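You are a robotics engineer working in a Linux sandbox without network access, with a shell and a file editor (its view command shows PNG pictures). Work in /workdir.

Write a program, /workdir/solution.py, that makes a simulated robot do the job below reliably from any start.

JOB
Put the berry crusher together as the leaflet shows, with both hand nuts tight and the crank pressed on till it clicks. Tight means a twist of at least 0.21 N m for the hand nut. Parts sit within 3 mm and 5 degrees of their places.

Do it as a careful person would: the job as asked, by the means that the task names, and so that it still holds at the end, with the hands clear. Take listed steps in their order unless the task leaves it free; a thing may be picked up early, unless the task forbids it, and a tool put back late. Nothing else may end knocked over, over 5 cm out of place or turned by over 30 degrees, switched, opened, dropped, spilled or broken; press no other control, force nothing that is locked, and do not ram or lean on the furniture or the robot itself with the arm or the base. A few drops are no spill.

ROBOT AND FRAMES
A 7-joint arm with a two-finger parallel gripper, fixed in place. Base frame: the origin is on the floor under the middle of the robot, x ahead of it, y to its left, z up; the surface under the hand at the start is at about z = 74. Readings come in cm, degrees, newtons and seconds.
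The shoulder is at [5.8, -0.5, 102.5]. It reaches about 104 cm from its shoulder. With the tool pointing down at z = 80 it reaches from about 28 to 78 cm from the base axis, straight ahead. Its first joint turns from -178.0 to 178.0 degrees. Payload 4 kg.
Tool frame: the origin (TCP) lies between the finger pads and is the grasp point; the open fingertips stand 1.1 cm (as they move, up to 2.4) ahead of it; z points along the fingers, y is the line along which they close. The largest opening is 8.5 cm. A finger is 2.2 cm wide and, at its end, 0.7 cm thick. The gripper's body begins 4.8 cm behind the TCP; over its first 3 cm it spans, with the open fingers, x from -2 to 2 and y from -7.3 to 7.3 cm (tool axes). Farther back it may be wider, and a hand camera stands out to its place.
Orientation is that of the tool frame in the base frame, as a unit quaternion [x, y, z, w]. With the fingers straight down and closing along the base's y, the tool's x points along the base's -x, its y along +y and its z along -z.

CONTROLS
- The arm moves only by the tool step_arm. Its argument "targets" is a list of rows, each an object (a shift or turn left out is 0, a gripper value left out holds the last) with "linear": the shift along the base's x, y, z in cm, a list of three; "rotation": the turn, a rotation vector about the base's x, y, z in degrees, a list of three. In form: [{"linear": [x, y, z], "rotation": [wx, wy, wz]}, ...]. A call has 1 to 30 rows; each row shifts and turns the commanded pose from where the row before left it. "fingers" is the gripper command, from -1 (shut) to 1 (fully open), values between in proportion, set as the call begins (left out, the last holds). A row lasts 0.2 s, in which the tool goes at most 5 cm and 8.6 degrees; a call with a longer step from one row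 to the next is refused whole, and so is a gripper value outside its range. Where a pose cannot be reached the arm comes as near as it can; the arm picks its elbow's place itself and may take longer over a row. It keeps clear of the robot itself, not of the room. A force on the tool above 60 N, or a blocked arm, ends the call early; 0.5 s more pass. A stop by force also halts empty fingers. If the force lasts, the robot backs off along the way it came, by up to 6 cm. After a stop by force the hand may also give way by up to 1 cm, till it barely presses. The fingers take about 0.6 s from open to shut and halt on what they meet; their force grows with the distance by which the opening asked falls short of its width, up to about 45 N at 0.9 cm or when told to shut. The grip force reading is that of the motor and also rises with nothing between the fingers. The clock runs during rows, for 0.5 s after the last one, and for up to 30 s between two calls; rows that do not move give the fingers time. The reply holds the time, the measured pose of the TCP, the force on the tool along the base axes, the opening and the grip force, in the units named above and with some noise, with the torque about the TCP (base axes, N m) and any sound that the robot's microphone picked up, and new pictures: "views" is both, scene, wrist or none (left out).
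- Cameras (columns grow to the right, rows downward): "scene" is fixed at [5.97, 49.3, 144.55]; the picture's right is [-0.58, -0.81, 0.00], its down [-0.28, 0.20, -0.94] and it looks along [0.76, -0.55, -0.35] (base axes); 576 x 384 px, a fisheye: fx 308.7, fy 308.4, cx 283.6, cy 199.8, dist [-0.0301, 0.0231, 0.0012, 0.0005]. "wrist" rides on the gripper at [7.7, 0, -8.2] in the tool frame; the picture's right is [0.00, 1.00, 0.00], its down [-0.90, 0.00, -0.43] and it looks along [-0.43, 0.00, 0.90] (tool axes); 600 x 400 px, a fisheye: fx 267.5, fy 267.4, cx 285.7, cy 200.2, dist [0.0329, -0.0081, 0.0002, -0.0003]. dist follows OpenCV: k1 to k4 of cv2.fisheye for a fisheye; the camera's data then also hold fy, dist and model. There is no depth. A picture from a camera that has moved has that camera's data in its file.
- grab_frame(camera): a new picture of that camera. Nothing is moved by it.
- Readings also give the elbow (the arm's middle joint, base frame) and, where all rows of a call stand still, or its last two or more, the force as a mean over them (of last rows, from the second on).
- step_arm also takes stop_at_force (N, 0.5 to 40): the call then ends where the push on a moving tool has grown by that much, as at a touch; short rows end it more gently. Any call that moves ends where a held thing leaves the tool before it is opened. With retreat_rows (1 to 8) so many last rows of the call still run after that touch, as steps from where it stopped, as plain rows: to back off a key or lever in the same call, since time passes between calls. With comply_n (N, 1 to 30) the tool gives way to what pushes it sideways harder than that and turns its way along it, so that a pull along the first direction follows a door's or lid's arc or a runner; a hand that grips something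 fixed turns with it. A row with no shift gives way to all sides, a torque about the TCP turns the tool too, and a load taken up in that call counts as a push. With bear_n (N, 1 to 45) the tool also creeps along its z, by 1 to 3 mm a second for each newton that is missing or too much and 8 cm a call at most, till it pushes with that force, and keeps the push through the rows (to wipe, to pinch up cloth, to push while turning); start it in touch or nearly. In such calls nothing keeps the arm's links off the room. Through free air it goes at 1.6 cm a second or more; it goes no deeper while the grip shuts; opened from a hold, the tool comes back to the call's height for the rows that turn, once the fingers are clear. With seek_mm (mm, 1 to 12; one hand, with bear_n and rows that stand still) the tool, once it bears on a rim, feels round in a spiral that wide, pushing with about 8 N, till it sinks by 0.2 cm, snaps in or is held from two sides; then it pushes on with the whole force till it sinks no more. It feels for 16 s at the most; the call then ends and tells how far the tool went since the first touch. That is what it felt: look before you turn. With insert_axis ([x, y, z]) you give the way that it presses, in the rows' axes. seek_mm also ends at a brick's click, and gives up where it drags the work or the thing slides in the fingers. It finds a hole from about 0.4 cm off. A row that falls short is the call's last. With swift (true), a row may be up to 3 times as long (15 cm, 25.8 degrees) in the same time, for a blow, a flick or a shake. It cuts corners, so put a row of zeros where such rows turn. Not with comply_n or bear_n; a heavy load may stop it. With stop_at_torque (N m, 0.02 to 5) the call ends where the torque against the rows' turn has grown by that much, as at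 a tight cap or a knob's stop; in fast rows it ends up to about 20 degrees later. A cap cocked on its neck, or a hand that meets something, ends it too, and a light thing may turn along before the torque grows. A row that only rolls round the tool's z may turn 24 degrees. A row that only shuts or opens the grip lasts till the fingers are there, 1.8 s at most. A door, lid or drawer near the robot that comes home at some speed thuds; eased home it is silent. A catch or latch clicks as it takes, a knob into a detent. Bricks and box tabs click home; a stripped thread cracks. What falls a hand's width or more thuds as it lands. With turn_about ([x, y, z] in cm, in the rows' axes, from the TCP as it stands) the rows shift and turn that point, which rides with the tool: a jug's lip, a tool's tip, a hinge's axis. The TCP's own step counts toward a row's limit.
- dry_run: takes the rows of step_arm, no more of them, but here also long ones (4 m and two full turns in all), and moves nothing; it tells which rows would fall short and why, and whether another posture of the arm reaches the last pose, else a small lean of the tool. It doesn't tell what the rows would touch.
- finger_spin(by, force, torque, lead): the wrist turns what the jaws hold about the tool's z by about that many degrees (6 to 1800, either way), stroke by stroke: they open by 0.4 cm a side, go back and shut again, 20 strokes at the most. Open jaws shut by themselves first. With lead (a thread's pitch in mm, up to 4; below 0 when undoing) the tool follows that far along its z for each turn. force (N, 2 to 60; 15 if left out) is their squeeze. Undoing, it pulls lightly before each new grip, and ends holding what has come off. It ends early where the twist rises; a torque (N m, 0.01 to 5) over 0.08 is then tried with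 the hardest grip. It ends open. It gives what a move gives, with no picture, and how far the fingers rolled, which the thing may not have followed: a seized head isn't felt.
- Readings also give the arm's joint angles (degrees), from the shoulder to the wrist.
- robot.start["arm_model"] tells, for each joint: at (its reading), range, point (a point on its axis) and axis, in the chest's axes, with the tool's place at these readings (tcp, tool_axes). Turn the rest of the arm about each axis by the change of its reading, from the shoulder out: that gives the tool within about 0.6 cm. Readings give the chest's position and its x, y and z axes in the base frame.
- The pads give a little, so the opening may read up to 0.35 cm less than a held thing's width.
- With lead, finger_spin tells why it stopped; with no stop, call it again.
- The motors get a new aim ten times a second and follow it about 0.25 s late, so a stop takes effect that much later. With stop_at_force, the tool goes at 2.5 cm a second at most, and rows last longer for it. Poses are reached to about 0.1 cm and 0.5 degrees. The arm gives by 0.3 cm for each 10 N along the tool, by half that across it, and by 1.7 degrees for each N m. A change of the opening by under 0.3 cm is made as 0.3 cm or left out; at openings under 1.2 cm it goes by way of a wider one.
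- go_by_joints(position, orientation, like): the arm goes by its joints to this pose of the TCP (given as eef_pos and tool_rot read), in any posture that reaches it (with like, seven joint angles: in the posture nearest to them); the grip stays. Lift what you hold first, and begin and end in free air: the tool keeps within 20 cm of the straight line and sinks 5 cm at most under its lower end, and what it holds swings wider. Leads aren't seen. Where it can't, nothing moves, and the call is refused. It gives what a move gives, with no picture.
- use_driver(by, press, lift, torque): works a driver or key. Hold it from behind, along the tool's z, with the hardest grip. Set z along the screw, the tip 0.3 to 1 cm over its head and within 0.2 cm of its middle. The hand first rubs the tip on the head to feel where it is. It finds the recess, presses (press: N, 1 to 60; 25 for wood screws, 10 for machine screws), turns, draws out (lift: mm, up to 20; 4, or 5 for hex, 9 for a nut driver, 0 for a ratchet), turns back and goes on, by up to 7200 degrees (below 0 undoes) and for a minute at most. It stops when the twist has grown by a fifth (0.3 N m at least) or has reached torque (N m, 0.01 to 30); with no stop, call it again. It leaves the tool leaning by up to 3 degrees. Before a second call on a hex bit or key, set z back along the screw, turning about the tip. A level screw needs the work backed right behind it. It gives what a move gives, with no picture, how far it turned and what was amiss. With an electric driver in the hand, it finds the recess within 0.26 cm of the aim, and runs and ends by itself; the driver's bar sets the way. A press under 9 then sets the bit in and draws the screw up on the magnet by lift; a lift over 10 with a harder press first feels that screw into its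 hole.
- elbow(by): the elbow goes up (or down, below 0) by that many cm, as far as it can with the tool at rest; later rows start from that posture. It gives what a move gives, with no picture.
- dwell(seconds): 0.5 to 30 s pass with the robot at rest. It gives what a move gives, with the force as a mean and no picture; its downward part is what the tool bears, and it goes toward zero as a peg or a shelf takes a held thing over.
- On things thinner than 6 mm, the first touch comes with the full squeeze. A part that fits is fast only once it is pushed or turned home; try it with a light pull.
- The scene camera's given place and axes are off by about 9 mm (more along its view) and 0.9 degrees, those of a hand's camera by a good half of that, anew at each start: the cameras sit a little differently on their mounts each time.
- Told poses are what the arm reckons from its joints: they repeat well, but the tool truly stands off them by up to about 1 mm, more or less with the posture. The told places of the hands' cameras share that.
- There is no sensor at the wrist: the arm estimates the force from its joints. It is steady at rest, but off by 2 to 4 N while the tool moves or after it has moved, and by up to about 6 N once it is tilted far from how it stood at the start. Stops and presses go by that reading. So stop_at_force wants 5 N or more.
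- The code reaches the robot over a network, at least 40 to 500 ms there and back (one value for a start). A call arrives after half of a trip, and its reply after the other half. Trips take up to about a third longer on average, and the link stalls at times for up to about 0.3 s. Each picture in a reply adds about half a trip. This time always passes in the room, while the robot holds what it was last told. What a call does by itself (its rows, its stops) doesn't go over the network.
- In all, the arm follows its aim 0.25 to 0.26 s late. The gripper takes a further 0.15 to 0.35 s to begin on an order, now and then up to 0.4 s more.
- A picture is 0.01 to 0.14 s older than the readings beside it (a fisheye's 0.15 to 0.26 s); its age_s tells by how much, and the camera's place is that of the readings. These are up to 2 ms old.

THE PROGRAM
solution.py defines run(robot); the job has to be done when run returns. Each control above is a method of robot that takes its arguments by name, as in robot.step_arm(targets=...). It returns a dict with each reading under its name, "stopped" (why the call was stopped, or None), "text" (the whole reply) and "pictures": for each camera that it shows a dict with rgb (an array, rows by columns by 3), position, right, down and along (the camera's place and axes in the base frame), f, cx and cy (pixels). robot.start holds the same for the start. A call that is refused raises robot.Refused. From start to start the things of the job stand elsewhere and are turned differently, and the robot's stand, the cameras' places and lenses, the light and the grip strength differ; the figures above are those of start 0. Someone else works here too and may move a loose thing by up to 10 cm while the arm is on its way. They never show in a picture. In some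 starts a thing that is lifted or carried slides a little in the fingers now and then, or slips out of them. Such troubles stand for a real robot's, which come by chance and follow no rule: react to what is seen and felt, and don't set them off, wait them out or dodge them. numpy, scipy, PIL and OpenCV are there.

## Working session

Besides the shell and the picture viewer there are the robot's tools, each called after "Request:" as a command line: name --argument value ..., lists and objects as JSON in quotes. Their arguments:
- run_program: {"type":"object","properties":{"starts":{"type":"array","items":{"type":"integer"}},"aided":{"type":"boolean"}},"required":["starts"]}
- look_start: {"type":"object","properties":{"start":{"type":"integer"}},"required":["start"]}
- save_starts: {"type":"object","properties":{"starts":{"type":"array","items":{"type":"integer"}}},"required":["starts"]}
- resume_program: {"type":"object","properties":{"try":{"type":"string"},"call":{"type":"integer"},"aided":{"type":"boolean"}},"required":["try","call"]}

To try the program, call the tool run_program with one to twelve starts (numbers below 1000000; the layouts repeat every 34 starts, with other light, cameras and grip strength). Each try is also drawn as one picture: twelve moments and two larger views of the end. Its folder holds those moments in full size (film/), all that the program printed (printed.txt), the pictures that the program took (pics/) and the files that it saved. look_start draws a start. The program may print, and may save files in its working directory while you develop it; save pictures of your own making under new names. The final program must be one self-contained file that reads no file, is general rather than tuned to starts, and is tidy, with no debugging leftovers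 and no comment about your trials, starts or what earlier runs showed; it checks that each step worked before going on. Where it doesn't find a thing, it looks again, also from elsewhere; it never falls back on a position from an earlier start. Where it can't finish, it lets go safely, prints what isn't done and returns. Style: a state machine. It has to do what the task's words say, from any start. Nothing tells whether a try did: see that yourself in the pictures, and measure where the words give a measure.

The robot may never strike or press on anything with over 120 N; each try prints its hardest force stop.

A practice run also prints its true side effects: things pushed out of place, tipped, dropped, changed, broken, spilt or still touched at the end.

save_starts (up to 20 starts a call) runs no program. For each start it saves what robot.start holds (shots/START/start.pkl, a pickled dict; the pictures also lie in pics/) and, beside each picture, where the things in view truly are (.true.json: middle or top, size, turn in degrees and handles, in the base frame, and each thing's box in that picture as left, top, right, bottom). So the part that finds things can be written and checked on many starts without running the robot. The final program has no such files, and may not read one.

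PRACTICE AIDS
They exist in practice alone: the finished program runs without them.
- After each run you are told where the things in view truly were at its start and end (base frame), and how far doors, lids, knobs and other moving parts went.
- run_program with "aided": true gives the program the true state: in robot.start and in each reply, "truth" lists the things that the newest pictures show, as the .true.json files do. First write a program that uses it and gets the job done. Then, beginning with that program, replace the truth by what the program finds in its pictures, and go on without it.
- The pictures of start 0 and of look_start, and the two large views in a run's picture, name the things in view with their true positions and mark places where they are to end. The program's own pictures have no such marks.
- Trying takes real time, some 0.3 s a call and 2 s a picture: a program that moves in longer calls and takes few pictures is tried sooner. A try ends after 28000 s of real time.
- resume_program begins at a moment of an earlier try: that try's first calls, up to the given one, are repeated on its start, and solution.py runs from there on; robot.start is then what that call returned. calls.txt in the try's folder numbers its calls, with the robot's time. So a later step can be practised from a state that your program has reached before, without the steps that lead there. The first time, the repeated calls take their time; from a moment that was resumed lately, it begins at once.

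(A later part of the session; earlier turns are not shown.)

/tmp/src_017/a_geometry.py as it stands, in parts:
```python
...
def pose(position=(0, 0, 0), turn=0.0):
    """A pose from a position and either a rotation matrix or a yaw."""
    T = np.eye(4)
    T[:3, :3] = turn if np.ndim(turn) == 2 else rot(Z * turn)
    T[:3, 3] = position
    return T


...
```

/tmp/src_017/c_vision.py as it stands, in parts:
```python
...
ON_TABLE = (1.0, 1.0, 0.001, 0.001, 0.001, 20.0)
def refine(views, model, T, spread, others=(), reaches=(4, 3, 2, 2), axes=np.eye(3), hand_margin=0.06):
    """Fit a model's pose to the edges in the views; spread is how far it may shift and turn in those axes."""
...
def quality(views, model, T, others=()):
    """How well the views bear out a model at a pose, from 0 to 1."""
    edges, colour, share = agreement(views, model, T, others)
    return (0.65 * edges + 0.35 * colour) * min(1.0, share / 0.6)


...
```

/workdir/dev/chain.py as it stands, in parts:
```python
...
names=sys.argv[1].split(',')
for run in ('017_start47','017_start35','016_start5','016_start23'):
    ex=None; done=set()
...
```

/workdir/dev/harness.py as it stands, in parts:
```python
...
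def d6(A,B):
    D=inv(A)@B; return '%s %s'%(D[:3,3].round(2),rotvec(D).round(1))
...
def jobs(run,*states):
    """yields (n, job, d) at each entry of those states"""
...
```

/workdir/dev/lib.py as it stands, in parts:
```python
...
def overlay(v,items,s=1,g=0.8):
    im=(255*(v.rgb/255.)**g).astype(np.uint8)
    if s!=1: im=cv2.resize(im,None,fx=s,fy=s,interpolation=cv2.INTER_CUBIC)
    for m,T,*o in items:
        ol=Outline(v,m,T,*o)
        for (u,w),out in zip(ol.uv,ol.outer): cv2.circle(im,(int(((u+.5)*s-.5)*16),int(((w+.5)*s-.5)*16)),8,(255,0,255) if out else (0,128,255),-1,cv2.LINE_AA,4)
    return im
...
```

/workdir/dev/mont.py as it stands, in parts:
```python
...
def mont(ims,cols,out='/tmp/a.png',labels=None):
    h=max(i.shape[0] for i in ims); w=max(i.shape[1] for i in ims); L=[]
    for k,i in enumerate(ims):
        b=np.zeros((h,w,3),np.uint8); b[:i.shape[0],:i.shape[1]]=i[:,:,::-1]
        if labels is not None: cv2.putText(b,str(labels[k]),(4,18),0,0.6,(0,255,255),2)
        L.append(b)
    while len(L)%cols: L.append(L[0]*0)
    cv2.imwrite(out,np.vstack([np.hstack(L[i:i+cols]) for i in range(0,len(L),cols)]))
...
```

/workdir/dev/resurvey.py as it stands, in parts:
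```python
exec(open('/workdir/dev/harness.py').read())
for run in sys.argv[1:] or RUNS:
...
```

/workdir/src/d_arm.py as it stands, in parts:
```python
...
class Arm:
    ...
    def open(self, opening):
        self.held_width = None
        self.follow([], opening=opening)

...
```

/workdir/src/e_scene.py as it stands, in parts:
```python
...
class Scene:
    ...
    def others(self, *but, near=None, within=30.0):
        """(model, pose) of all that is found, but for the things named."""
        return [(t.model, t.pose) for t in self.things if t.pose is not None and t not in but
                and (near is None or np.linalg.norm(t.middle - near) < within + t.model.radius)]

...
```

```bash
cd /workdir; cat dev/t_log.py dev/harness.py dev/show.py dev/lg; dev/lg 019_start44 60 135
```

```text
# ===== development logging (not part of the final program)
import pickle,time,traceback
np.set_printoptions(suppress=True,precision=2,linewidth=200)
STOP_AFTER=10; LOG=[]; VERBOSE=True; LINES=[]; CALLS=[]
def say(*a): LINES.append(' '.join(str(x) for x in a))
def d6(A,B):
    "B relative to A, in A's axes"
    D=inv(A)@B; return '%s %s'%(D[:3,3].round(2),rotvec(D).round(1))
class Spy:
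    def __init__(s,robot): s._r=robot; s.start=robot.start; s.Refused=robot.Refused; s.n=0; s.job=None
    def __getattr__(s,name):
        def f(**k):
            try: r=getattr(s._r,name)(**k)
            except s.Refused as e: say('    REFUSED',name,str(e)[:300]); raise
            s.n+=1; j=s.job
            CALLS.append((s.n,name,k,{a:b for a,b in r.items() if a not in('pictures','truth')}))
            extra={a:round(b,2) if isinstance(b,float) else b for a,b in k.items() if a not in('targets','position','orientation','like')}
            if r.get('stopped') or name not in ('step_arm','elbow','go_by_joints') or any(a in k for a in('stop_at_force','bear_n','comply_n','fingers','stop_at_torque')) or name!='elbow' and any(w in r['text'] for w in('heard','sound','thud','click','reach')):
                say('    #%d'%s.n,name,extra,len(k.get('targets',[])),'z %.2f'%r['eef_pos'][2],'F',r.get('mean force',r['wrist_force']),'Tz',r['wrist_torque'][2],'w',r['width'],'g',r['grip_force'],'|',(r.get('stopped') or '')[:45],' / '.join(l for l in r['text'].splitlines() if not l.startswith(('t:','eef_pos','tool_rot','wrist_','width','grip_force','joint angles','elbow:','chest','mean force','joints allow','stopped in')))[:300])
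            if 'wrist' in (r.get('pictures') or {}) and j is not None:
                LOG.append(dict(n=s.n,state=j.state_name,pic=r['pictures']['wrist'],width=r['width'],truth=r.get('truth'),step=len(j.to_do),in_hand=j.in_hand,thing=None if j.plan is None else j.scene.things.index(j.plan.thing),poses=[t.pose for t in j.scene.things],fitted=[t.fitted for t in j.scene.things]))
            return r
        return f
def _wrap(name):
    f=getattr(Assembly,name)
    def g(self,*a,**k):
        self.state_name=name; t0=time.process_time(); n0=self.arm.robot.n
        if name=='choose' and STOP_AFTER is not None and len(STEPS)-len(self.to_do)>=STOP_AFTER: return None
        say('>',name,'#%d t=%.0f'%(n0,self.arm.reply['t']),self.to_do[0].name if self.to_do else '')
        if name in ODD: EVENTS.append('%s#%d(%s)'%(name,n0,self.to_do[0].name if self.to_do else ''))
        SNAPS.append((n0,name,snapshot(self)))
        if name in HOOKS:
            out=HOOKS[name](self)
            if out: return out
        out=f(self,*a,**k); F=self.scene.frame.pose
        if name=='calibrate_camera': say('  frame',F[:3,3],round(yaw_of(F),2),'mount',d6(self.rig.told,self.rig.camera))
        if name=='survey': say('  missing',[t.name for t in self.scene.missing()],'leaflet',self.scene.leaflet.pose is not None)
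        if name=='choose' and self.plan and self.to_do: p=self.plan; say('  at',p.thing.middle,'final',p.final,'' if p.final else 'up %s -> %s at %s'%(p.thing.pose[2,:3],p.goal[2,:3],p.goal[:3,3]),'lean %.0f/%.0f'%(lean_of(p.pick),lean_of(p.goal@inv(p.in_hand))),'cpu %.1f'%(time.process_time()-t0))
        if name=='grasp' and self.arm.held_width: G=self.plan.in_hand; H=self.in_hand; v=self.arm.view; say('  gripped',(H-G)[:3,3],rotvec(H[:3,:3]@G[:3,:3].T).round(1),'w',self.arm.held_width,np.array(agreement([v],self.thing.model,v.tool@H,self.scene.others(self.thing))))
        if name=='inspect' and self.thing.pose is not None: say('  q %.2f'%quality([self.arm.view],self.thing.model,self.thing.pose,self.scene.others(self.thing)),self.thing.middle,round(yaw_of(self.thing.pose),1))
        if name in('look_for','examine'): t=self.lost; say('  found',None if t.pose is None else (t.middle,t.pose[2,:3],round(yaw_of(t.pose))),'last',t.last_seen,'cpu %.1f'%(time.process_time()-t0))
        if name=='align' and self.plan.final: say('  frame_here',d6(F,self.frame_here),'off',d6(self.tool_at_mouth(),self.arm.tool))
        if name in('insert','set_down','tighten','press'): say('  left %.2f'%self.left_to_go(),'off',d6(self.tool_at(0),self.arm.tool))
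        return out
    g.__name__=name; setattr(Assembly,name,g)
ODD=('look_for','withdraw','dropped','back_off','unjam','set_aside','unscrew'); EVENTS=[]; HOOKS={}
for _n,_f in list(vars(Assembly).items()):
    if callable(_f) and _f.__code__.co_argcount==1 and _n not in('run','left_to_go','tool_hovering','tool_at_mouth'): _wrap(_n)
_mh=Assembly.measure_hold
def _measure(self,view):
    G=self.in_hand; _mh(self,view); H=self.in_hand; c=self.thing.model.centre; ok=apart(G,H).max()>1e-3
    say('  hold slid',ok,view.tool[:3,:3]@(apply(H,c)-apply(G,c)),rotvec(H[:3,:3]@G[:3,:3].T).round(1),np.array(agreement([view],self.thing.model,view.tool@H)),'was %.2f'%agreement([view],self.thing.model,view.tool@G)[0])
    if ok: EVENTS.append('slid#%d(%s %.2f %.0f)'%(self.arm.robot.n,self.thing.name,np.linalg.norm(apply(H,c)-apply(G,c)),apart(H,G)[1]))
Assembly.measure_hold=_measure
_sf=Assembly.seat_fits
def _seat(self,view):
    a,b=_sf(self,view); say('  seated %.2f'%a[0],d6(self.plan.goal,a[1]),'proud %.2f at %.1f'%(b[0],(self.plan.goal-b[1])[:3,3]@self.way))
    if a[0]<max(0.55,b[0]-0.08): EVENTS.append('doubt#%d(%s %.2f %.2f)'%(self.arm.robot.n,self.thing.name,a[0],b[0]))
    return a,b
Assembly.seat_fits=_seat
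SNAPS=[]
def snapshot(j):
    sc=j.scene; ix=lambda t: None if t is None else sc.things.index(t)
    plain={k:v for k,v in vars(j).items() if k not in('arm','scene','kinematics','rig','planner','views','to_do','plan','tries','lost')}
    return dict(plain=plain,left=len(j.to_do),tries=dict(j.tries),plan=None if j.plan is None else (ix(j.plan.thing),tuple(j.plan.grip),*j.plan[2:]),lost=ix(j.lost),held=j.arm.held_width,
        things=[({k:v for k,v in vars(t).items() if k not in('holder','model','home','sides','stances')},ix(t.holder)) for t in sc.things],maps=(sc.cells,sc.bare,sc.top,sc.explained),
        rig=dict(vars(j.rig)),correction=j.arm.correction,commanded=j.arm.commanded,heard=j.arm.heard,pic=len(LOG)-1)
def restore(j,s,d):
    sc=j.scene; vars(j).update(s['plain']); j.to_do=list(STEPS[len(STEPS)-s['left']:]); j.tries=collections.Counter(s['tries'])
    for t,(v,h) in zip(sc.things,s['things']): vars(t).update(v); t.holder=None if h is None else sc.things[h]
    if s['plan']: j.plan=Plan(sc.things[s['plan'][0]],Grip(*s['plan'][1]),*s['plan'][2:])
    j.arm.held_width=s.get('held'); j.lost=None if s.get('lost') is None else sc.things[s['lost']]
    sc.cells,sc.bare,sc.top,sc.explained=(*s['maps'],None)[:4]; vars(j.rig).update(s['rig']); j.arm.correction=s['correction']; j.arm.commanded=s['commanded']; j.arm.heard=s['heard']
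    LOG[:]=d['log'][:s['pic']+1]; j.arm.view=View(j.rig,LOG[-1]['pic'],LOG[-1]['width'])
    j.views=[View(j.rig,e['pic'],e['width']) for e in LOG if e['state'] in('find_frame','calibrate_camera','survey')]
def run(robot):
    import glob
    spy=Spy(robot); state=None; first=robot.start
    if robot.start['t']>0:
        head,*code=open('/workdir/dev/resume.txt').read().splitlines(); run_,n,*want=head.split(); d=pickle.load(open(glob.glob(f'/workdir/runs/{run_}*/log.pkl')[0],'rb'))
        spy.start=first=d['start']; job=Assembly(spy); n0,state,snap=[x for x in d['snaps'] if x[0]==int(n) and (not want or x[1]==want[0])][0]
        restore(job,snap,d); job.arm._note(dict(robot.start,pictures={})); spy.n=n0; SNAPS[:]=[x for x in d['snaps'] if x[0]<n0]; CALLS[:]=d['calls'][:n0]
        if len(want)>1: state=want[1]
        job.first_state=getattr(job,state); exec('\n'.join(code),globals(),dict(job=job))
    else: job=Assembly(spy)
    spy.job=job; job.state_name='start'
    try:
        if state: job.find_frame_,job.find_frame=job.find_frame,vars(job).pop('first_state')
        job.run()
    except Exception as e:
        say(traceback.format_exc()[-900:]); print('FAILED',repr(e)); SNAPS.append((spy.n,'end',snapshot(job)))
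        try: job.arm.look()
        except Exception: pass
    print('left',len(job.to_do),'cpu %.0f'%time.process_time(),*EVENTS)
    open('log.txt','w').write('\n'.join(LINES)+'\n')
    for x in SNAPS:
        for k in('find_frame','find_frame_'): x[2]['plain'].pop(k,None)
    pickle.dump(dict(log=LOG,calls=CALLS,snaps=SNAPS,start=dict(first),camera=job.rig.camera,told=job.rig.told,F=job.scene.frame.pose,colour=job.rig.table_colour),open('log.pkl','wb'))
import sys; _argv=sys.argv; sys.argv=sys.argv[:1]
exec(open('/workdir/dev/show.py').read()); sys.argv=_argv
_src=open('/workdir/dev/t_log.py').read()
def d6(A,B):
    D=inv(A)@B; return '%s %s'%(D[:3,3].round(2),rotvec(D).round(1))
LOG=[]
exec(_src[_src.index('def restore'):_src.index('def run(robot)')])
class Stub:
    class Refused(Exception): pass
_cache={}
def jobs(run,*states):
    """yields (n, job, d) at each entry of those states"""
    if run not in _cache:
        d=pickle.load(open(f'/workdir/runs/{run}/log.pkl','rb')); r=Stub(); r.start=d['start']; _cache[run]=d,Assembly(r)
    d,job=_cache[run]
    for i,(n,st,snap) in enumerate(d['snaps']):
        if st in states:
            restore(job,snap,d); job.next=[s for _,s,_ in d['snaps'][i+1:i+6] if not s.startswith('tool_')]; job.pic=snap['pic']
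            job.pics=lambda k: View(job.rig,d['log'][snap['pic']+k]['pic'],d['log'][snap['pic']+k]['width'])
            job.snap_after=d['snaps'][i+1][2] if i+1<len(d['snaps']) else None
            yield n,job,d
RUNS=[os.path.basename(p[:-8]) for p in sorted(glob.glob('/workdir/runs/*/log.pkl')) if p>='/workdir/runs/014' and '015' not in p] if (os:=__import__('os')) else []
"""show.py RUN n1 n2 ... [-z]: pictures of calls with overlays"""
exec(open('/workdir/dev/lib.py').read())
def load_log(run):
    d=pickle.load(open(glob.glob(f'/workdir/runs/{run}/log.pkl')[0],'rb'))
    rig=Rig.__new__(Rig); rig.told=d['told']; rig.camera=d['camera'].copy(); rig.table_z=d['F'][2,3]; rig.table_colour=d['colour']
    for e in d['log']: e['view']=View(rig,e['pic'],e['width'])
    return d,{e['n']:e for e in d['log']}
def scene_at(e):
    sc=Scene()
    for t,T,f in zip(sc.things,e['poses'],e['fitted']): t.pose=T; t.fitted=f
    return sc
if __name__=='__main__' and len(sys.argv)>1:
    d,L=load_log(sys.argv[1]); ns=[a for a in sys.argv[2:] if not a.startswith('-') or a[1:].isdigit()]; ims=[]; lab=[]
    for a in ns:
        n=list(L)[int(a)] if a.startswith('-') else min(L,key=lambda k:abs(k-int(a)))
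        e=L[n]; v=e['view']; sc=scene_at(e); items=[]
        if '-o' in sys.argv and e['thing'] is not None:
            t=sc.things[e['thing']]; T=v.tool@e['in_hand'] if e['in_hand'] is not None and e['state'] in('align','carry','insert','press','unjam','tool_hovering','tool_at_mouth') else t.pose
            if T is not None: items=[(t.model,T)]
        if '-z' in sys.argv: ims.append(overlay(v,items,2)[200:750,250:950])
        else: ims.append(overlay(v,items))
        lab.append('%d %s'%(n,e['state']))
    mont(ims,min(len(ims),2 if '-z' in sys.argv and len(ims)<5 else 3),labels=lab)
#!/bin/bash
# lg RUN FROM TO: log between calls, condensed
python3 - "$@" <<'P'
import sys,re,glob
run=sys.argv[1]; a=int(sys.argv[2]) if len(sys.argv)>2 else 0; b=int(sys.argv[3]) if len(sys.argv)>3 else 10**6
n=0
for l in open(glob.glob(f'/workdir/runs/{run}/log.txt')[0]):
    l=l.rstrip(); m=re.search(r'#(\d+)',l)
    if m: n=int(m.group(1))
    if not a<=n<=b: continue
    if re.match(r'> (carry|release|verify|grasp|inspect|align|insert|tool_hovering|tool_at_mouth) ',l): continue
    if re.search(r"'fingers': (-?0\.\d+|1.0)\} .*\|\s*$",l) or re.search(r"stop_at_force': 10\} .*\|\s*$",l): continue
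    l=l.replace("'views': 'none', ",'').replace("'views': 'wrist', ",'').replace('step_arm ','').replace("'",'').replace('stop_at_force','saf').replace('the force on the tool chan','force')
    print(re.sub(r' +',' ',l)[:330])
P
 q 0.83 [46.09 47.79 77.66] 90.5
 #64 {fingers: -1.0} 1 z 80.85 F [0.6, -0.21, -1.19] Tz -0.01 w 0.49 g 34.7 |
 gripped [0.06 0.03 0.01] [ 0. 0. -0.] w 0.49 [0.75 0.7 0.66]
 hold slid True [-0.01 0.45 0.13] [-0.1 1. -0. ] [0.95 0.7 0.75] was 0.55
 frame_here [0. 0. 0.] [0. 0. 0.] off [-0.05 0.01 -1.33] [0. 0.2 0.1]
 hold slid True [ 0. -0. -0.23] [0. 0. 0.] [0.96 0.69 0.74] was 0.84
 frame_here [-0. -0.01 -0.01] [-0. 0. 0.] off [0.02 0.03 0. ] [ 0.4 -0.1 0.1]
 #70 {saf: 16} 22 z 87.97 F [-0.1, 0.7, -1.0] Tz 0.06 w 0.49 g 34.2 | stopped in row 17: force
 #71 {saf: 16} 22 z 87.92 F [0.8, -0.9, 0.2] Tz 0.08 w 0.49 g 35.0 | stopped in row 11: force
 #72 {bear_n: 12, seek_mm: 5, insert_axis: [-0.00016005696861173447, 0.0011860109608401385, -0.9999992838796281]} 3 z 85.64 F [-0.75, -1.94, 6.42] Tz 0.04 w 0.49 g 35.2 | stopped in row 3: it sank and bears again, or the tool went since the first touch: [-0.11, -0.61, -2.28]
 #73 {saf: 16} 2 z 85.63 F [-1.0, -0.4, 2.2] Tz 0.04 w 0.49 g 35.1 |
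 left -0.12 off [-1.1 -0.08 0.14] [-0.8 8.8 0.5]
 seated 0.61 [0.09 0.1 0.01] [-0.2 -0.7 -0.7] proud 0.65 at 0.9
> choose #75 t=250 board
 at [47.6 52.02 77.66] final True lean 0/0 cpu 0.1
 q 0.83 [46.01 52.19 77.66] 90.5
 #82 {fingers: -1.0} 1 z 80.88 F [-0.04, -1.71, -0.75] Tz -0.13 w 0.49 g 35.5 |
 gripped [0.08 0.02 0.03] [ 0. -0. -0.] w 0.49 [0.67 0.66 0.6 ]
 hold slid True [-0.01 0.26 0.22] [-0.1 16.9 -0.2] [0.81 0.55 0.81] was 0.42
 frame_here [0. 0. 0.] [0. 0. 0.] off [-0.45 -0.02 -1.27] [ 0.1 -0.1 0. ]
 hold slid False [-0. -0. -0.] [-0. -0. -0.] [0.88 0.4 0.81] was 0.88
 frame_here [-0.04 0.02 0.01] [-0. 0. 0.1] off [-0.74 0.05 -0.64] [0.1 0. 0.4]
 #88 {saf: 16} 24 z 90.00 F [1.0, -0.2, -0.7] Tz -0.05 w 0.49 g 35.4 | stopped in row 9: forceg
 #89 {saf: 16} 30 z 88.92 F [1.5, 0.5, 0.0] Tz 0.25 w 0.49 g 35.0 | stopped in row 17: force
 #90 {bear_n: 12, seek_mm: 5, insert_axis: [-0.00016005696861173447, 0.0011860109608401385, -0.9999992838796281]} 3 z 87.97 F [1.17, 0.23, 7.24] Tz 0.16 w 0.49 g 34.2 | stopped in row 3: it sank and bears again, or the tool went since the first touch: [-0.11, 0.11, -0.93]
 #91 {saf: 16} 20 z 87.94 F [0.4, -0.2, 0.0] Tz 0.12 w 0.49 g 35.0 | stopped in row 8: forceg
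 left 2.53 off [-2.31 -0.09 -1.94] [-1.2 6.3 0.4]
> unjam #91 t=315 board
 hold slid True [0.01 1.64 1.29] [ 0. 21.9 0. ] [0.96 0. 1. ] was 0.30
 frame_here [-0.04 0.02 0.01] [-0. 0. 0.1] off [-0.7 0.01 -2.34] [ 0.1 21.9 0.1]
> set_aside #92 t=319 board
 hold slid False [-0. 0. -0.] [ 0. 0. -0.] [0.74 0.92 1. ] was 0.74
> set_down #95 t=332 board
 #96 {saf: 7} 8 z 79.49 F [0.1, -1.6, -0.3] Tz 0.16 w 0.49 g 35.1 | stopped in row 6: forceg
 left 0.72 off [-0.42 -0.03 -0.58] [0.1 0.1 0.2]
> choose #98 t=338 board
 at [68.05 27.56 76.84] final True lean 0/0 cpu 0.1
 q 0.86 [68.27 26.57 76.84] 23.2
 #104 {fingers: -1.0} 1 z 80.01 F [0.49, 0.06, -1.65] Tz 0.1 w 0.49 g 34.9 |
> withdraw #104 t=358 board
> look_for #106 t=362 board
 found (array([70.43, 28.41, 74.29]), array([ 1., -0., 0.]), 51) last [68.27 26.57 76.84] cpu 1.7
> examine #108 t=375 board
 found (array([70.37, 28.53, 74.26]), array([ 1., 0., -0.]), 60) last [68.27 26.57 76.84] cpu 1.9
> choose #114 t=405 board
 at [70.37 28.53 74.26] final False up [ 1. 0. -0.] -> [1. 0. 0.] at [66.52 24.67 74.28] lean 0/0 cpu 0.3
 q 0.99 [70.37 28.57 74.26] 71.4
 #120 {fingers: -1.0} 1 z 76.23 F [0.94, -0.34, 0.58] Tz 0.14 w 5.56 g 37.8 |
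 gripped [-0.01 0.04 0.03] [ 0. -0. 0.] w 5.56 [0.87 0.98 0.94]
 hold slid False [-0. -0. -0.] [-0. -0. -0.] [0.87 0.98 0.94] was 0.87
> set_down #123 t=437 board
 #124 {saf: 7} 8 z 76.22 F [-0.4, -1.3, 2.4] Tz 0.23 w 5.56 g 37.2 |
 left -0.03 off [ 0.04 -0.11 0.03] [-0. 0.1 0.1]
> choose #126 t=445 board
 at [68.55 26.56 74.28] final False up [1. 0. 0.] -> [ 0. -1. 0.] at [42.23 -2.26 79.2 ] lean 42/48 cpu 1.2
 q 0.99 [68.74 26.48 74.28] 150.0
 #131 {fingers: -1.0} 1 z 76.25 F [-0.57, 1.77, 1.06] Tz 0.13 w 5.56 g 37.7 |
 gripped [-0.13 0.03 0.21] [-0. -0. 0.1] w 5.56 [0.97 0.93 0.92]
 hold slid False [-0. 0. 0.] [-0. -0. 0.] [0.85 0.62 0.92] was 0.85
```

```bash
cd /workdir; dev/lg 019_start44 54 64; python3 dev/show.py 019_start44 64 66 68 82 84 86 -o; ls runs/019_start44; grep -n "" runs/019_start44/calls.txt | sed -n 60,95p | cut -c1-200
```

```text
 hold slid False [ 0. 0. -0.] [-0. -0. -0.] [0.84 0.83 0.82] was 0.84
 frame_here [-0.02 0.02 -0.04] [-0. 0. 0.1] off [-0.03 0.04 -0. ] [0.2 0.1 0.2]
 #57 {saf: 16} 14 z 85.53 F [-1.1, 0.7, 3.9] Tz 0.29 w 2.0 g 37.2 |
 left 0.01 off [-0.02 0.01 -0.01] [ 0.1 -0.2 -0.2]
 seated 0.77 [-0.02 0.01 -0. ] [ 0.3 0.3 -0. ] proud 0.70 at 0.6
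> choose #59 t=193 board
 at [47.65 47.6 77.66] final True lean 0/0 cpu 0.3
 q 0.83 [46.09 47.79 77.66] 90.5
 #64 {fingers: -1.0} 1 z 80.85 F [0.6, -0.21, -1.19] Tz -0.01 w 0.49 g 34.7 |
 gripped [0.06 0.03 0.01] [ 0. 0. -0.] w 0.49 [0.75 0.7 0.66]
calls.txt
film
film.png
log.pkl
log.txt
pics
printed.txt
solution.py
60:60 199.0 s step_arm
61:61 203.2 s step_arm
62:62 205.4 s step_arm
63:63 208.1 s step_arm
64:64 210.0 s step_arm
65:65 213.9 s step_arm
66:66 221.2 s step_arm
67:67 223.6 s step_arm
68:68 225.7 s step_arm
69:69 227.7 s step_arm
70:70 232.2 s step_arm
71:71 235.5 s step_arm
72:72 244.5 s step_arm
73:73 246.0 s step_arm
74:74 247.8 s step_arm
75:75 250.1 s step_arm
76:76 253.1 s elbow
77:77 260.3 s step_arm
78:78 261.6 s step_arm
79:79 264.1 s step_arm
80:80 266.6 s step_arm
81:81 269.1 s step_arm
82:82 271.1 s step_arm
83:83 273.3 s step_arm
84:84 280.5 s step_arm
85:85 283.0 s step_arm
86:86 285.8 s step_arm
87:87 287.9 s step_arm
88:88 290.9 s step_arm
89:89 295.5 s step_arm
90:90 311.5 s step_arm
91:91 315.0 s step_arm
92:92 318.6 s step_arm
93:93 326.6 s step_arm
94:94 328.9 s step_arm
95:95 331.6 s step_arm
```

View /tmp/a.png

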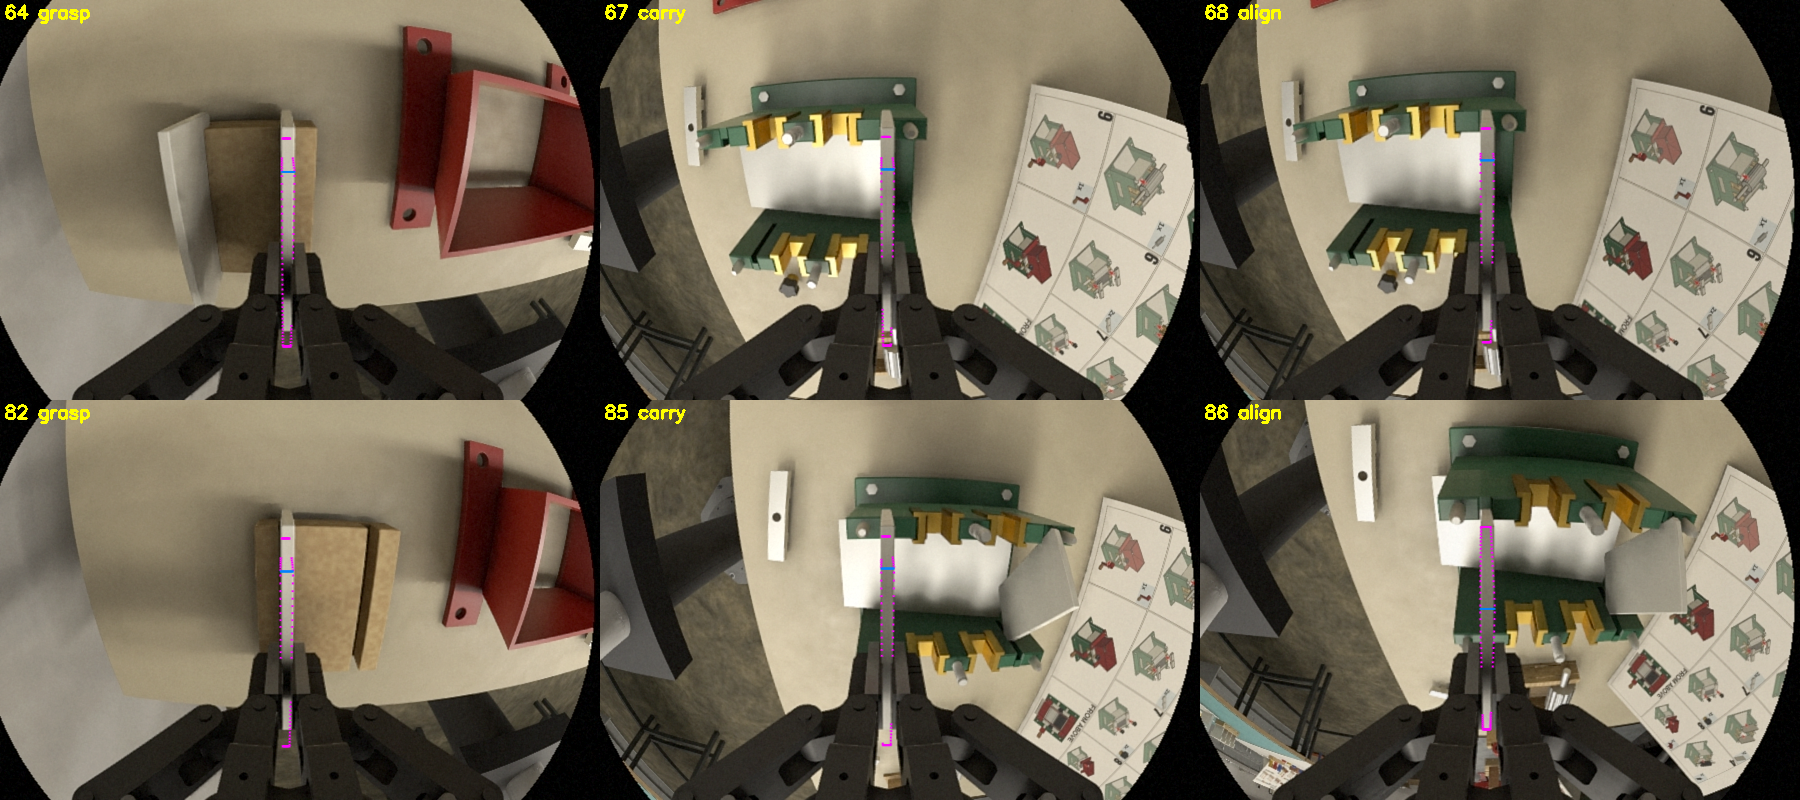

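```bash
cd /workdir; cat > /tmp/t1.py <<'E'
exec(open('/workdir/dev/harness.py').read())
ims=[]
for run in ['019_start44','019_start46','019_start37','019_start38','019_start41','019_start59','019_start60','017_start47','016_start5']:
  try:
    for n,job,d in jobs(run,'inspect'):
        t=job.thing
        if t.name!='board': continue
        sc=job.scene
        for k in (1,2):
            v=job.pics(k); others=sc.others(t,near=t.middle,within=10)
            T=refine([v],t.model,t.pose,ON_TABLE,others,reaches=(3,2,2))
            prof=[round(quality([v],t.model,t.pose@pose((0,s,0)),others),2) for s in np.arange(-2,2.1,0.25)]
            print(run,n,k,t.holder is not None,'plain %.2f'%quality([v],t.model,T,others),d6(t.pose,T),prof)
            if run=='019_start44' and n<80: ims.append(overlay(v,[(t.model,t.pose)],2)[100:650,250:950])
  except Exception as e: print(run,repr(e))
mont(ims,2)
E
python3 /tmp/t1.py
```

```text
019_start44 59 1 True plain 0.77 [ 0.2  -0.02 -0.  ] [0. 0. 0.] [np.float64(0.23), np.float64(0.22), np.float64(0.24), np.float64(0.24), np.float64(0.22), np.float64(0.27), np.float64(0.21), np.float64(0.27), np.float64(0.28), np.float64(0.18), np.float64(0.21), np.float64(0.21), np.float64(0.21), np.float64(0.21), np.float64(0.33), np.float64(0.2), np.float64(0.21)]
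019_start44 59 2 True plain 0.90 [ 0.21  0.02 -0.  ] [ 0.   0.  -0.1] [np.float64(0.2), np.float64(0.21), np.float64(0.22), np.float64(0.24), np.float64(0.23), np.float64(0.25), np.float64(0.27), np.float64(0.25), np.float64(0.36), np.float64(0.33), np.float64(0.26), np.float64(0.24), np.float64(0.29), np.float64(0.29), np.float64(0.26), np.float64(0.25), np.float64(0.22)]
019_start44 75 1 True plain 0.81 [0.15 0.   0.  ] [0.  0.  0.1] [np.float64(0.23), np.float64(0.24), np.float64(0.26), np.float64(0.24), np.float64(0.24), np.float64(0.31), np.float64(0.2), np.float64(0.18), np.float64(0.26), np.float64(0.24), np.float64(0.22), np.float64(0.24), np.float64(0.23), np.float64(0.24), np.float64(0.36), np.float64(0.23), np.float64(0.23)]
019_start44 75 2 True plain 0.97 [ 0.18 -0.01 -0.  ] [ 0.  -0.  -0.1] [np.float64(0.27), np.float64(0.29), np.float64(0.3), np.float64(0.29), np.float64(0.29), np.float64(0.29), np.float64(0.32), np.float64(0.34), np.float64(0.42), np.float64(0.38), np.float64(0.44), np.float64(0.29), np.float64(0.28), np.float64(0.27), np.float64(0.32), np.float64(0.24), np.float64(0.23)]
019_start44 98 1 False plain 0.81 [-0.13 -0.11 -0.  ] [ 0.  -0.  -1.1] [np.float64(0.41), np.float64(0.42), np.float64(0.44), np.float64(0.45), np.float64(0.55), np.float64(0.46), np.float64(0.45), np.float64(0.43), np.float64(0.53), np.float64(0.4), np.float64(0.52), np.float64(0.47), np.float64(0.48), np.float64(0.47), np.float64(0.45), np.float64(0.45), np.float64(0.43)]
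019_start44 98 2 False plain 0.84 [-0.19 -0.18  0.  ] [-0.  -0.  -0.7] [np.float64(0.32), np.float64(0.33), np.float64(0.35), np.float64(0.31), np.float64(0.42), np.float64(0.32), np.float64(0.26), np.float64(0.34), np.float64(0.24), np.float64(0.3), np.float64(0.29), np.float64(0.31), np.float64(0.3), np.float64(0.29), np.float64(0.29), np.float64(0.28), np.float64(0.26)]
019_start44 114 1 False plain 1.00 [-0.    0.01 -0.02] [-0.5 -0.   0. ] [np.float64(0.69), np.float64(0.7), np.float64(0.72), np.float64(0.73), np.float64(0.77), np.float64(0.79), np.float64(0.79), np.float64(0.77), np.float64(1.0), np.float64(0.76), np.float64(0.77), np.float64(0.79), np.float64(0.7), np.float64(0.68), np.float64(0.66), np.float64(0.63), np.float64(0.62)]
019_start44 114 2 False plain 0.99 [-0.   -0.06  0.01] [-0.6 -0.  -0. ] [np.float64(0.71), np.float64(0.69), np.float64(0.71), np.float64(0.72), np.float64(0.76), np.float64(0.71), np.float64(0.75), np.float64(0.83), np.float64(0.98), np.float64(0.77), np.float64(0.78), np.float64(0.71), np.float64(0.67), np.float64(0.65), np.float64(0.65), np.float64(0.63), np.float64(0.61)]
019_start44 126 1 False plain 1.00 [-0.    0.21  0.01] [-0. -0.  0.] [np.float64(0.67), np.float64(0.69), np.float64(0.7), np.float64(0.71), np.float64(0.74), np.float64(0.77), np.float64(0.75), np.float64(0.79), np.float64(0.78), np.float64(0.99), np.float64(0.76), np.float64(0.75), np.float64(0.72), np.float64(0.68), np.float64(0.66), np.float64(0.64), np.float64(0.62)]
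019_start44 126 2 False plain 0.99 [0.   0.19 0.08] [-0.2  0.  -0. ] [np.float64(0.38), np.float64(0.39), np.float64(0.38), np.float64(0.4), np.float64(0.4), np.float64(0.41), np.float64(0.44), np.float64(0.52), np.float64(0.48), np.float64(0.57), np.float64(0.45), np.float64(0.42), np.float64(0.41), np.float64(0.39), np.float64(0.36), np.float64(0.36), np.float64(0.35)]
019_start44 139 1 False plain 0.82 [ 0.23  0.   -0.29] [-0.  -1.1 -0. ] [np.float64(0.32), np.float64(0.34), np.float64(0.38), np.float64(0.36), np.float64(0.37), np.float64(0.38), np.float64(0.47), np.float64(0.39), np.float64(0.5), np.float64(0.41), np.float64(0.43), np.float64(0.4), np.float64(0.41), np.float64(0.41), np.float64(0.43), np.float64(0.45), np.float64(0.42)]
019_start44 139 2 False plain 0.85 [ 0.13  0.   -0.31] [-0.  -0.8 -0. ] [np.float64(0.36), np.float64(0.38), np.float64(0.41), np.float64(0.41), np.float64(0.43), np.float64(0.41), np.float64(0.57), np.float64(0.44), np.float64(0.5), np.float64(0.51), np.float64(0.48), np.float64(0.5), np.float64(0.5), np.float64(0.44), np.float64(0.46), np.float64(0.45), np.float64(0.44)]
019_start44 151 1 False plain 0.95 [ 0.17 -0.21 -0.  ] [-0.  -0.   0.4] [np.float64(0.32), np.float64(0.3), np.float64(0.31), np.float64(0.3), np.float64(0.3), np.float64(0.36), np.float64(0.3), np.float64(0.38), np.float64(0.2), np.float64(0.25), np.float64(0.28), np.float64(0.26), np.float64(0.25), np.float64(0.25), np.float64(0.25), np.float64(0.29), np.float64(0.22)]
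019_start44 151 2 False plain 0.98 [ 0.1  -0.21 -0.  ] [-0.  -0.   0.4] [np.float64(0.32), np.float64(0.38), np.float64(0.35), np.float64(0.39), np.float64(0.31), np.float64(0.32), np.float64(0.33), np.float64(0.48), np.float64(0.29), np.float64(0.26), np.float64(0.22), np.float64(0.22), np.float64(0.23), np.float64(0.27), np.float64(0.3), np.float64(0.3), np.float64(0.29)]
019_start46 61 1 True plain 0.96 [ 0.01  0.02 -0.  ] [0.  0.  0.2] [np.float64(0.68), np.float64(0.69), np.float64(0.74), np.float64(0.72), np.float64(0.75), np.float64(0.71), np.float64(0.76), np.float64(0.77), np.float64(0.93), np.float64(0.7), np.float64(0.7), np.float64(0.76), np.float64(0.73), np.float64(0.72), np.float64(0.71), np.float64(0.68), np.float64(0.65)]
019_start46 61 2 True plain 0.88 [-0.01  0.05  0.  ] [0.  0.  0.1] [np.float64(0.65), np.float64(0.68), np.float64(0.69), np.float64(0.7), np.float64(0.69), np.float64(0.66), np.float64(0.67), np.float64(0.63), np.float64(0.87), np.float64(0.65), np.float64(0.67), np.float64(0.78), np.float64(0.77), np.float64(0.76), np.float64(0.74), np.float64(0.72), np.float64(0.71)]
019_start46 70 1 True plain 0.76 [ 0.04 -0.02 -0.  ] [-0.   0.   0.3] [np.float64(0.57), np.float64(0.58), np.float64(0.58), np.float64(0.65), np.float64(0.57), np.float64(0.64), np.float64(0.67), np.float64(0.64), np.float64(0.73), np.float64(0.61), np.float64(0.7), np.float64(0.59), np.float64(0.61), np.float64(0.6), np.float64(0.59), np.float64(0.57), np.float64(0.55)]
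019_start46 70 2 True plain 0.74 [ 0.05  0.   -0.  ] [0.  0.  0.2] [np.float64(0.59), np.float64(0.61), np.float64(0.62), np.float64(0.61), np.float64(0.62), np.float64(0.56), np.float64(0.6), np.float64(0.6), np.float64(0.72), np.float64(0.63), np.float64(0.59), np.float64(0.63), np.float64(0.7), np.float64(0.69), np.float64(0.69), np.float64(0.67), np.float64(0.62)]
019_start46 82 1 True plain 0.46 [ 0.11 -0.1  -0.  ] [0.  0.  1.3] [np.float64(0.16), np.float64(0.22), np.float64(0.22), np.float64(0.23), np.float64(0.24), np.float64(0.26), np.float64(0.31), np.float64(0.28), np.float64(0.38), np.float64(0.29), np.float64(0.43), np.float64(0.31), np.float64(0.29), np.float64(0.27), np.float64(0.27), np.float64(0.26), np.float64(0.25)]
019_start46 82 2 True plain 0.36 [ 0.07 -0.11 -0.  ] [0.  0.  1.2] [np.float64(0.13), np.float64(0.15), np.float64(0.16), np.float64(0.18), np.float64(0.16), np.float64(0.15), np.float64(0.28), np.float64(0.17), np.float64(0.17), np.float64(0.18), np.float64(0.23), np.float64(0.26), np.float64(0.26), np.float64(0.26), np.float64(0.26), np.float64(0.26), np.float64(0.23)]
019_start37 83 1 True plain 0.85 [-0.08  0.08  0.  ] [0.  0.  0.1] [np.float64(0.61), np.float64(0.62), np.float64(0.67), np.float64(0.68), np.float64(0.74), np.float64(0.69), np.float64(0.7), np.float64(0.68), np.float64(0.8), np.float64(0.63), np.float64(0.6), np.float64(0.64), np.float64(0.57), np.float64(0.58), np.float64(0.57), np.float64(0.55), np.float64(0.68)]
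019_start37 83 2 True plain 0.71 [ 0.02 -0.08 -0.  ] [0.  0.  0.2] [np.float64(0.63), np.float64(0.62), np.float64(0.64), np.float64(0.63), np.float64(0.66), np.float64(0.68), np.float64(0.63), np.float64(0.64), np.float64(0.63), np.float64(0.81), np.float64(0.66), np.float64(0.83), np.float64(0.82), np.float64(0.77), np.float64(0.78), np.float64(0.77), np.float64(0.74)]
019_start37 94 1 True plain 0.90 [-0.06  0.17  0.  ] [0.  0.  0.1] [np.float64(0.65), np.float64(0.67), np.float64(0.69), np.float64(0.75), np.float64(0.78), np.float64(0.78), np.float64(0.77), np.float64(0.79), np.float64(0.78), np.float64(0.89), np.float64(0.73), np.float64(0.78), np.float64(0.75), np.float64(0.72), np.float64(0.71), np.float64(0.84), np.float64(0.68)]
019_start37 94 2 True plain 0.83 [-0.    0.16  0.  ] [0.  0.  0.2] [np.float64(0.66), np.float64(0.64), np.float64(0.66), np.float64(0.68), np.float64(0.72), np.float64(0.69), np.float64(0.66), np.float64(0.68), np.float64(0.57), np.float64(0.7), np.float64(0.67), np.float64(0.72), np.float64(0.73), np.float64(0.66), np.float64(0.64), np.float64(0.68), np.float64(0.65)]
019_start38 60 1 True plain 0.87 [-0.02  0.07 -0.  ] [-0.   0.   0.1] [np.float64(0.66), np.float64(0.67), np.float64(0.73), np.float64(0.7), np.float64(0.73), np.float64(0.72), np.float64(0.8), np.float64(0.81), np.float64(0.88), np.float64(0.75), np.float64(0.73), np.float64(0.79), np.float64(0.78), np.float64(0.75), np.float64(0.73), np.float64(0.71), np.float64(0.68)]
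019_start38 60 2 True plain 0.80 [-0.03  0.08 -0.  ] [-0.  -0.   0.1] [np.float64(0.69), np.float64(0.7), np.float64(0.72), np.float64(0.73), np.float64(0.76), np.float64(0.76), np.float64(0.7), np.float64(0.66), np.float64(0.77), np.float64(0.67), np.float64(0.69), np.float64(0.81), np.float64(0.8), np.float64(0.78), np.float64(0.77), np.float64(0.74), np.float64(0.73)]
019_start38 71 1 True plain 0.90 [-0.02  0.01 -0.  ] [0.  0.  0.4] [np.float64(0.66), np.float64(0.67), np.float64(0.71), np.float64(0.7), np.float64(0.79), np.float64(0.72), np.float64(0.8), np.float64(0.75), np.float64(0.9), np.float64(0.74), np.float64(0.83), np.float64(0.78), np.float64(0.76), np.float64(0.74), np.float64(0.72), np.float64(0.69), np.float64(0.67)]
019_start38 71 2 True plain 0.85 [-0.13  0.11 -0.  ] [-0.   0.   0.1] [np.float64(0.29), np.float64(0.29), np.float64(0.31), np.float64(0.32), np.float64(0.32), np.float64(0.34), np.float64(0.32), np.float64(0.29), np.float64(0.34), np.float64(0.24), np.float64(0.24), np.float64(0.3), np.float64(0.3), np.float64(0.3), np.float64(0.31), np.float64(0.28), np.float64(0.27)]
019_start41 63 1 True plain 0.90 [ 0.06 -0.06  0.  ] [ 0.  -0.   0.5] [np.float64(0.54), np.float64(0.59), np.float64(0.58), np.float64(0.6), np.float64(0.73), np.float64(0.64), np.float64(0.64), np.float64(0.68), np.float64(0.74), np.float64(0.67), np.float64(0.62), np.float64(0.7), np.float64(0.68), np.float64(0.7), np.float64(0.69), np.float64(0.68), np.float64(0.69)]
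019_start41 63 2 True plain 0.86 [ 0.14 -0.02  0.  ] [0.  0.  0.5] [np.float64(0.27), np.float64(0.3), np.float64(0.31), np.float64(0.31), np.float64(0.32), np.float64(0.24), np.float64(0.2), np.float64(0.2), np.float64(0.35), np.float64(0.26), np.float64(0.33), np.float64(0.33), np.float64(0.27), np.float64(0.28), np.float64(0.27), np.float64(0.26), np.float64(0.29)]
019_start41 74 1 True plain 0.96 [ 0.09 -0.09  0.  ] [-0.   0.   0.5] [np.float64(0.44), np.float64(0.46), np.float64(0.47), np.float64(0.49), np.float64(0.57), np.float64(0.66), np.float64(0.62), np.float64(0.64), np.float64(0.79), np.float64(0.56), np.float64(0.66), np.float64(0.63), np.float64(0.58), np.float64(0.59), np.float64(0.6), np.float64(0.55), np.float64(0.52)]
019_start41 74 2 True plain 0.87 [ 0.12 -0.08  0.  ] [0.  0.  0.5] [np.float64(0.3), np.float64(0.31), np.float64(0.34), np.float64(0.33), np.float64(0.34), np.float64(0.31), np.float64(0.34), np.float64(0.29), np.float64(0.43), np.float64(0.37), np.float64(0.34), np.float64(0.42), np.float64(0.38), np.float64(0.46), np.float64(0.42), np.float64(0.38), np.float64(0.37)]
019_start59 64 1 True plain 0.99 [-0.02  0.06 -0.  ] [-0.  -0.   0.4] [np.float64(0.7), np.float64(0.76), np.float64(0.74), np.float64(0.75), np.float64(0.75), np.float64(0.77), np.float64(0.79), np.float64(0.84), np.float64(0.99), np.float64(0.8), np.float64(0.77), np.float64(0.83), np.float64(0.82), np.float64(0.81), np.float64(0.79), np.float64(0.76), np.float64(0.74)]
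019_start59 64 2 True plain 0.91 [0.08 0.16 0.  ] [ 0.  -0.   0.6] [np.float64(0.32), np.float64(0.33), np.float64(0.35), np.float64(0.36), np.float64(0.36), np.float64(0.34), np.float64(0.33), np.float64(0.34), np.float64(0.34), np.float64(0.47), np.float64(0.44), np.float64(0.56), np.float64(0.5), np.float64(0.51), np.float64(0.5), np.float64(0.48), np.float64(0.48)]
019_start59 75 1 True plain 0.98 [-0.01  0.12 -0.  ] [ 0.  -0.   0.6] [np.float64(0.69), np.float64(0.71), np.float64(0.74), np.float64(0.75), np.float64(0.75), np.float64(0.76), np.float64(0.78), np.float64(0.88), np.float64(0.89), np.float64(0.8), np.float64(0.77), np.float64(0.83), np.float64(0.82), np.float64(0.81), np.float64(0.79), np.float64(0.77), np.float64(0.75)]
019_start59 75 2 True plain 0.88 [-0.01  0.18  0.  ] [0.  0.  0.8] [np.float64(0.67), np.float64(0.68), np.float64(0.71), np.float64(0.74), np.float64(0.75), np.float64(0.71), np.float64(0.67), np.float64(0.65), np.float64(0.66), np.float64(0.83), np.float64(0.7), np.float64(0.84), np.float64(0.82), np.float64(0.8), np.float64(0.78), np.float64(0.76), np.float64(0.75)]
019_start60 59 1 True plain 0.88 [-0.04 -0.08 -0.  ] [-0.   0.  -0.1] [np.float64(0.65), np.float64(0.69), np.float64(0.72), np.float64(0.74), np.float64(0.71), np.float64(0.73), np.float64(0.79), np.float64(0.8), np.float64(0.88), np.float64(0.78), np.float64(0.84), np.float64(0.79), np.float64(0.82), np.float64(0.76), np.float64(0.74), np.float64(0.72), np.float64(0.76)]
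019_start60 59 2 True plain 0.88 [-0.04 -0.01 -0.  ] [0.  0.  0.2] [np.float64(0.63), np.float64(0.69), np.float64(0.65), np.float64(0.69), np.float64(0.66), np.float64(0.66), np.float64(0.7), np.float64(0.58), np.float64(0.82), np.float64(0.67), np.float64(0.69), np.float64(0.79), np.float64(0.71), np.float64(0.84), np.float64(0.7), np.float64(0.69), np.float64(0.67)]
019_start60 70 1 True plain 0.90 [-0.09 -0.03 -0.  ] [-0.   0.   0.3] [np.float64(0.53), np.float64(0.54), np.float64(0.52), np.float64(0.49), np.float64(0.52), np.float64(0.58), np.float64(0.62), np.float64(0.56), np.float64(0.67), np.float64(0.5), np.float64(0.6), np.float64(0.5), np.float64(0.49), np.float64(0.48), np.float64(0.46), np.float64(0.44), np.float64(0.4)]
019_start60 70 2 True plain 0.88 [-0.07 -0.01 -0.  ] [ 0.  -0.   0.2] [np.float64(0.43), np.float64(0.45), np.float64(0.45), np.float64(0.45), np.float64(0.46), np.float64(0.44), np.float64(0.47), np.float64(0.38), np.float64(0.61), np.float64(0.51), np.float64(0.51), np.float64(0.45), np.float64(0.45), np.float64(0.51), np.float64(0.48), np.float64(0.43), np.float64(0.47)]
017_start47 71 1 True plain 1.00 [-0.02 -0.04  0.  ] [0.  0.  0.1] [np.float64(0.61), np.float64(0.65), np.float64(0.65), np.float64(0.68), np.float64(0.72), np.float64(0.74), np.float64(0.75), np.float64(0.75), np.float64(0.99), np.float64(0.82), np.float64(0.71), np.float64(0.68), np.float64(0.65), np.float64(0.7), np.float64(0.68), np.float64(0.64), np.float64(0.59)]
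017_start47 71 2 True plain 0.90 [ 0.07 -0.02  0.  ] [0.  0.  0.1] [np.float64(0.36), np.float64(0.37), np.float64(0.41), np.float64(0.38), np.float64(0.38), np.float64(0.39), np.float64(0.42), np.float64(0.43), np.float64(0.64), np.float64(0.4), np.float64(0.4), np.float64(0.38), np.float64(0.41), np.float64(0.41), np.float64(0.41), np.float64(0.38), np.float64(0.36)]
017_start47 83 1 True plain 1.00 [ 0. -0. -0.] [-0.   0.   0.6] [np.float64(0.63), np.float64(0.64), np.float64(0.65), np.float64(0.64), np.float64(0.62), np.float64(0.62), np.float64(0.71), np.float64(0.72), np.float64(1.0), np.float64(0.74), np.float64(0.71), np.float64(0.63), np.float64(0.69), np.float64(0.68), np.float64(0.67), np.float64(0.64), np.float64(0.62)]
017_start47 83 2 True plain 1.00 [ 0.01 -0.01  0.  ] [0.  0.  0.4] [np.float64(0.56), np.float64(0.57), np.float64(0.57), np.float64(0.55), np.float64(0.6), np.float64(0.61), np.float64(0.59), np.float64(0.75), np.float64(0.99), np.float64(0.75), np.float64(0.67), np.float64(0.57), np.float64(0.61), np.float64(0.6), np.float64(0.6), np.float64(0.59), np.float64(0.57)]
016_start5 74 1 True plain 0.87 [-0.09  0.1  -0.  ] [-0.  -0.   0.3] [np.float64(0.55), np.float64(0.57), np.float64(0.61), np.float64(0.62), np.float64(0.61), np.float64(0.56), np.float64(0.57), np.float64(0.61), np.float64(0.68), np.float64(0.5), np.float64(0.55), np.float64(0.59), np.float64(0.57), np.float64(0.58), np.float64(0.55), np.float64(0.52), np.float64(0.52)]
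016_start5 74 2 True plain 0.86 [-0.08  0.11  0.  ] [ 0.  -0.   0.2] [np.float64(0.33), np.float64(0.34), np.float64(0.38), np.float64(0.33), np.float64(0.34), np.float64(0.28), np.float64(0.23), np.float64(0.23), np.float64(0.25), np.float64(0.38), np.float64(0.28), np.float64(0.32), np.float64(0.34), np.float64(0.34), np.float64(0.37), np.float64(0.33), np.float64(0.34)]
016_start5 88 1 True plain 0.86 [-0.05  0.16  0.  ] [ 0.  -0.   0.1] [np.float64(0.72), np.float64(0.74), np.float64(0.8), np.float64(0.76), np.float64(0.81), np.float64(0.84), np.float64(0.83), np.float64(0.88), np.float64(0.74), np.float64(0.83), np.float64(0.74), np.float64(0.84), np.float64(0.82), np.float64(0.82), np.float64(0.82), np.float64(0.78), np.float64(0.79)]
016_start5 88 2 True plain 0.88 [-0.12  0.11  0.  ] [0.  0.  0.3] [np.float64(0.35), np.float64(0.3), np.float64(0.32), np.float64(0.36), np.float64(0.38), np.float64(0.3), np.float64(0.22), np.float64(0.22), np.float64(0.22), np.float64(0.35), np.float64(0.26), np.float64(0.3), np.float64(0.29), np.float64(0.32), np.float64(0.29), np.float64(0.29), np.float64(0.27)]
```

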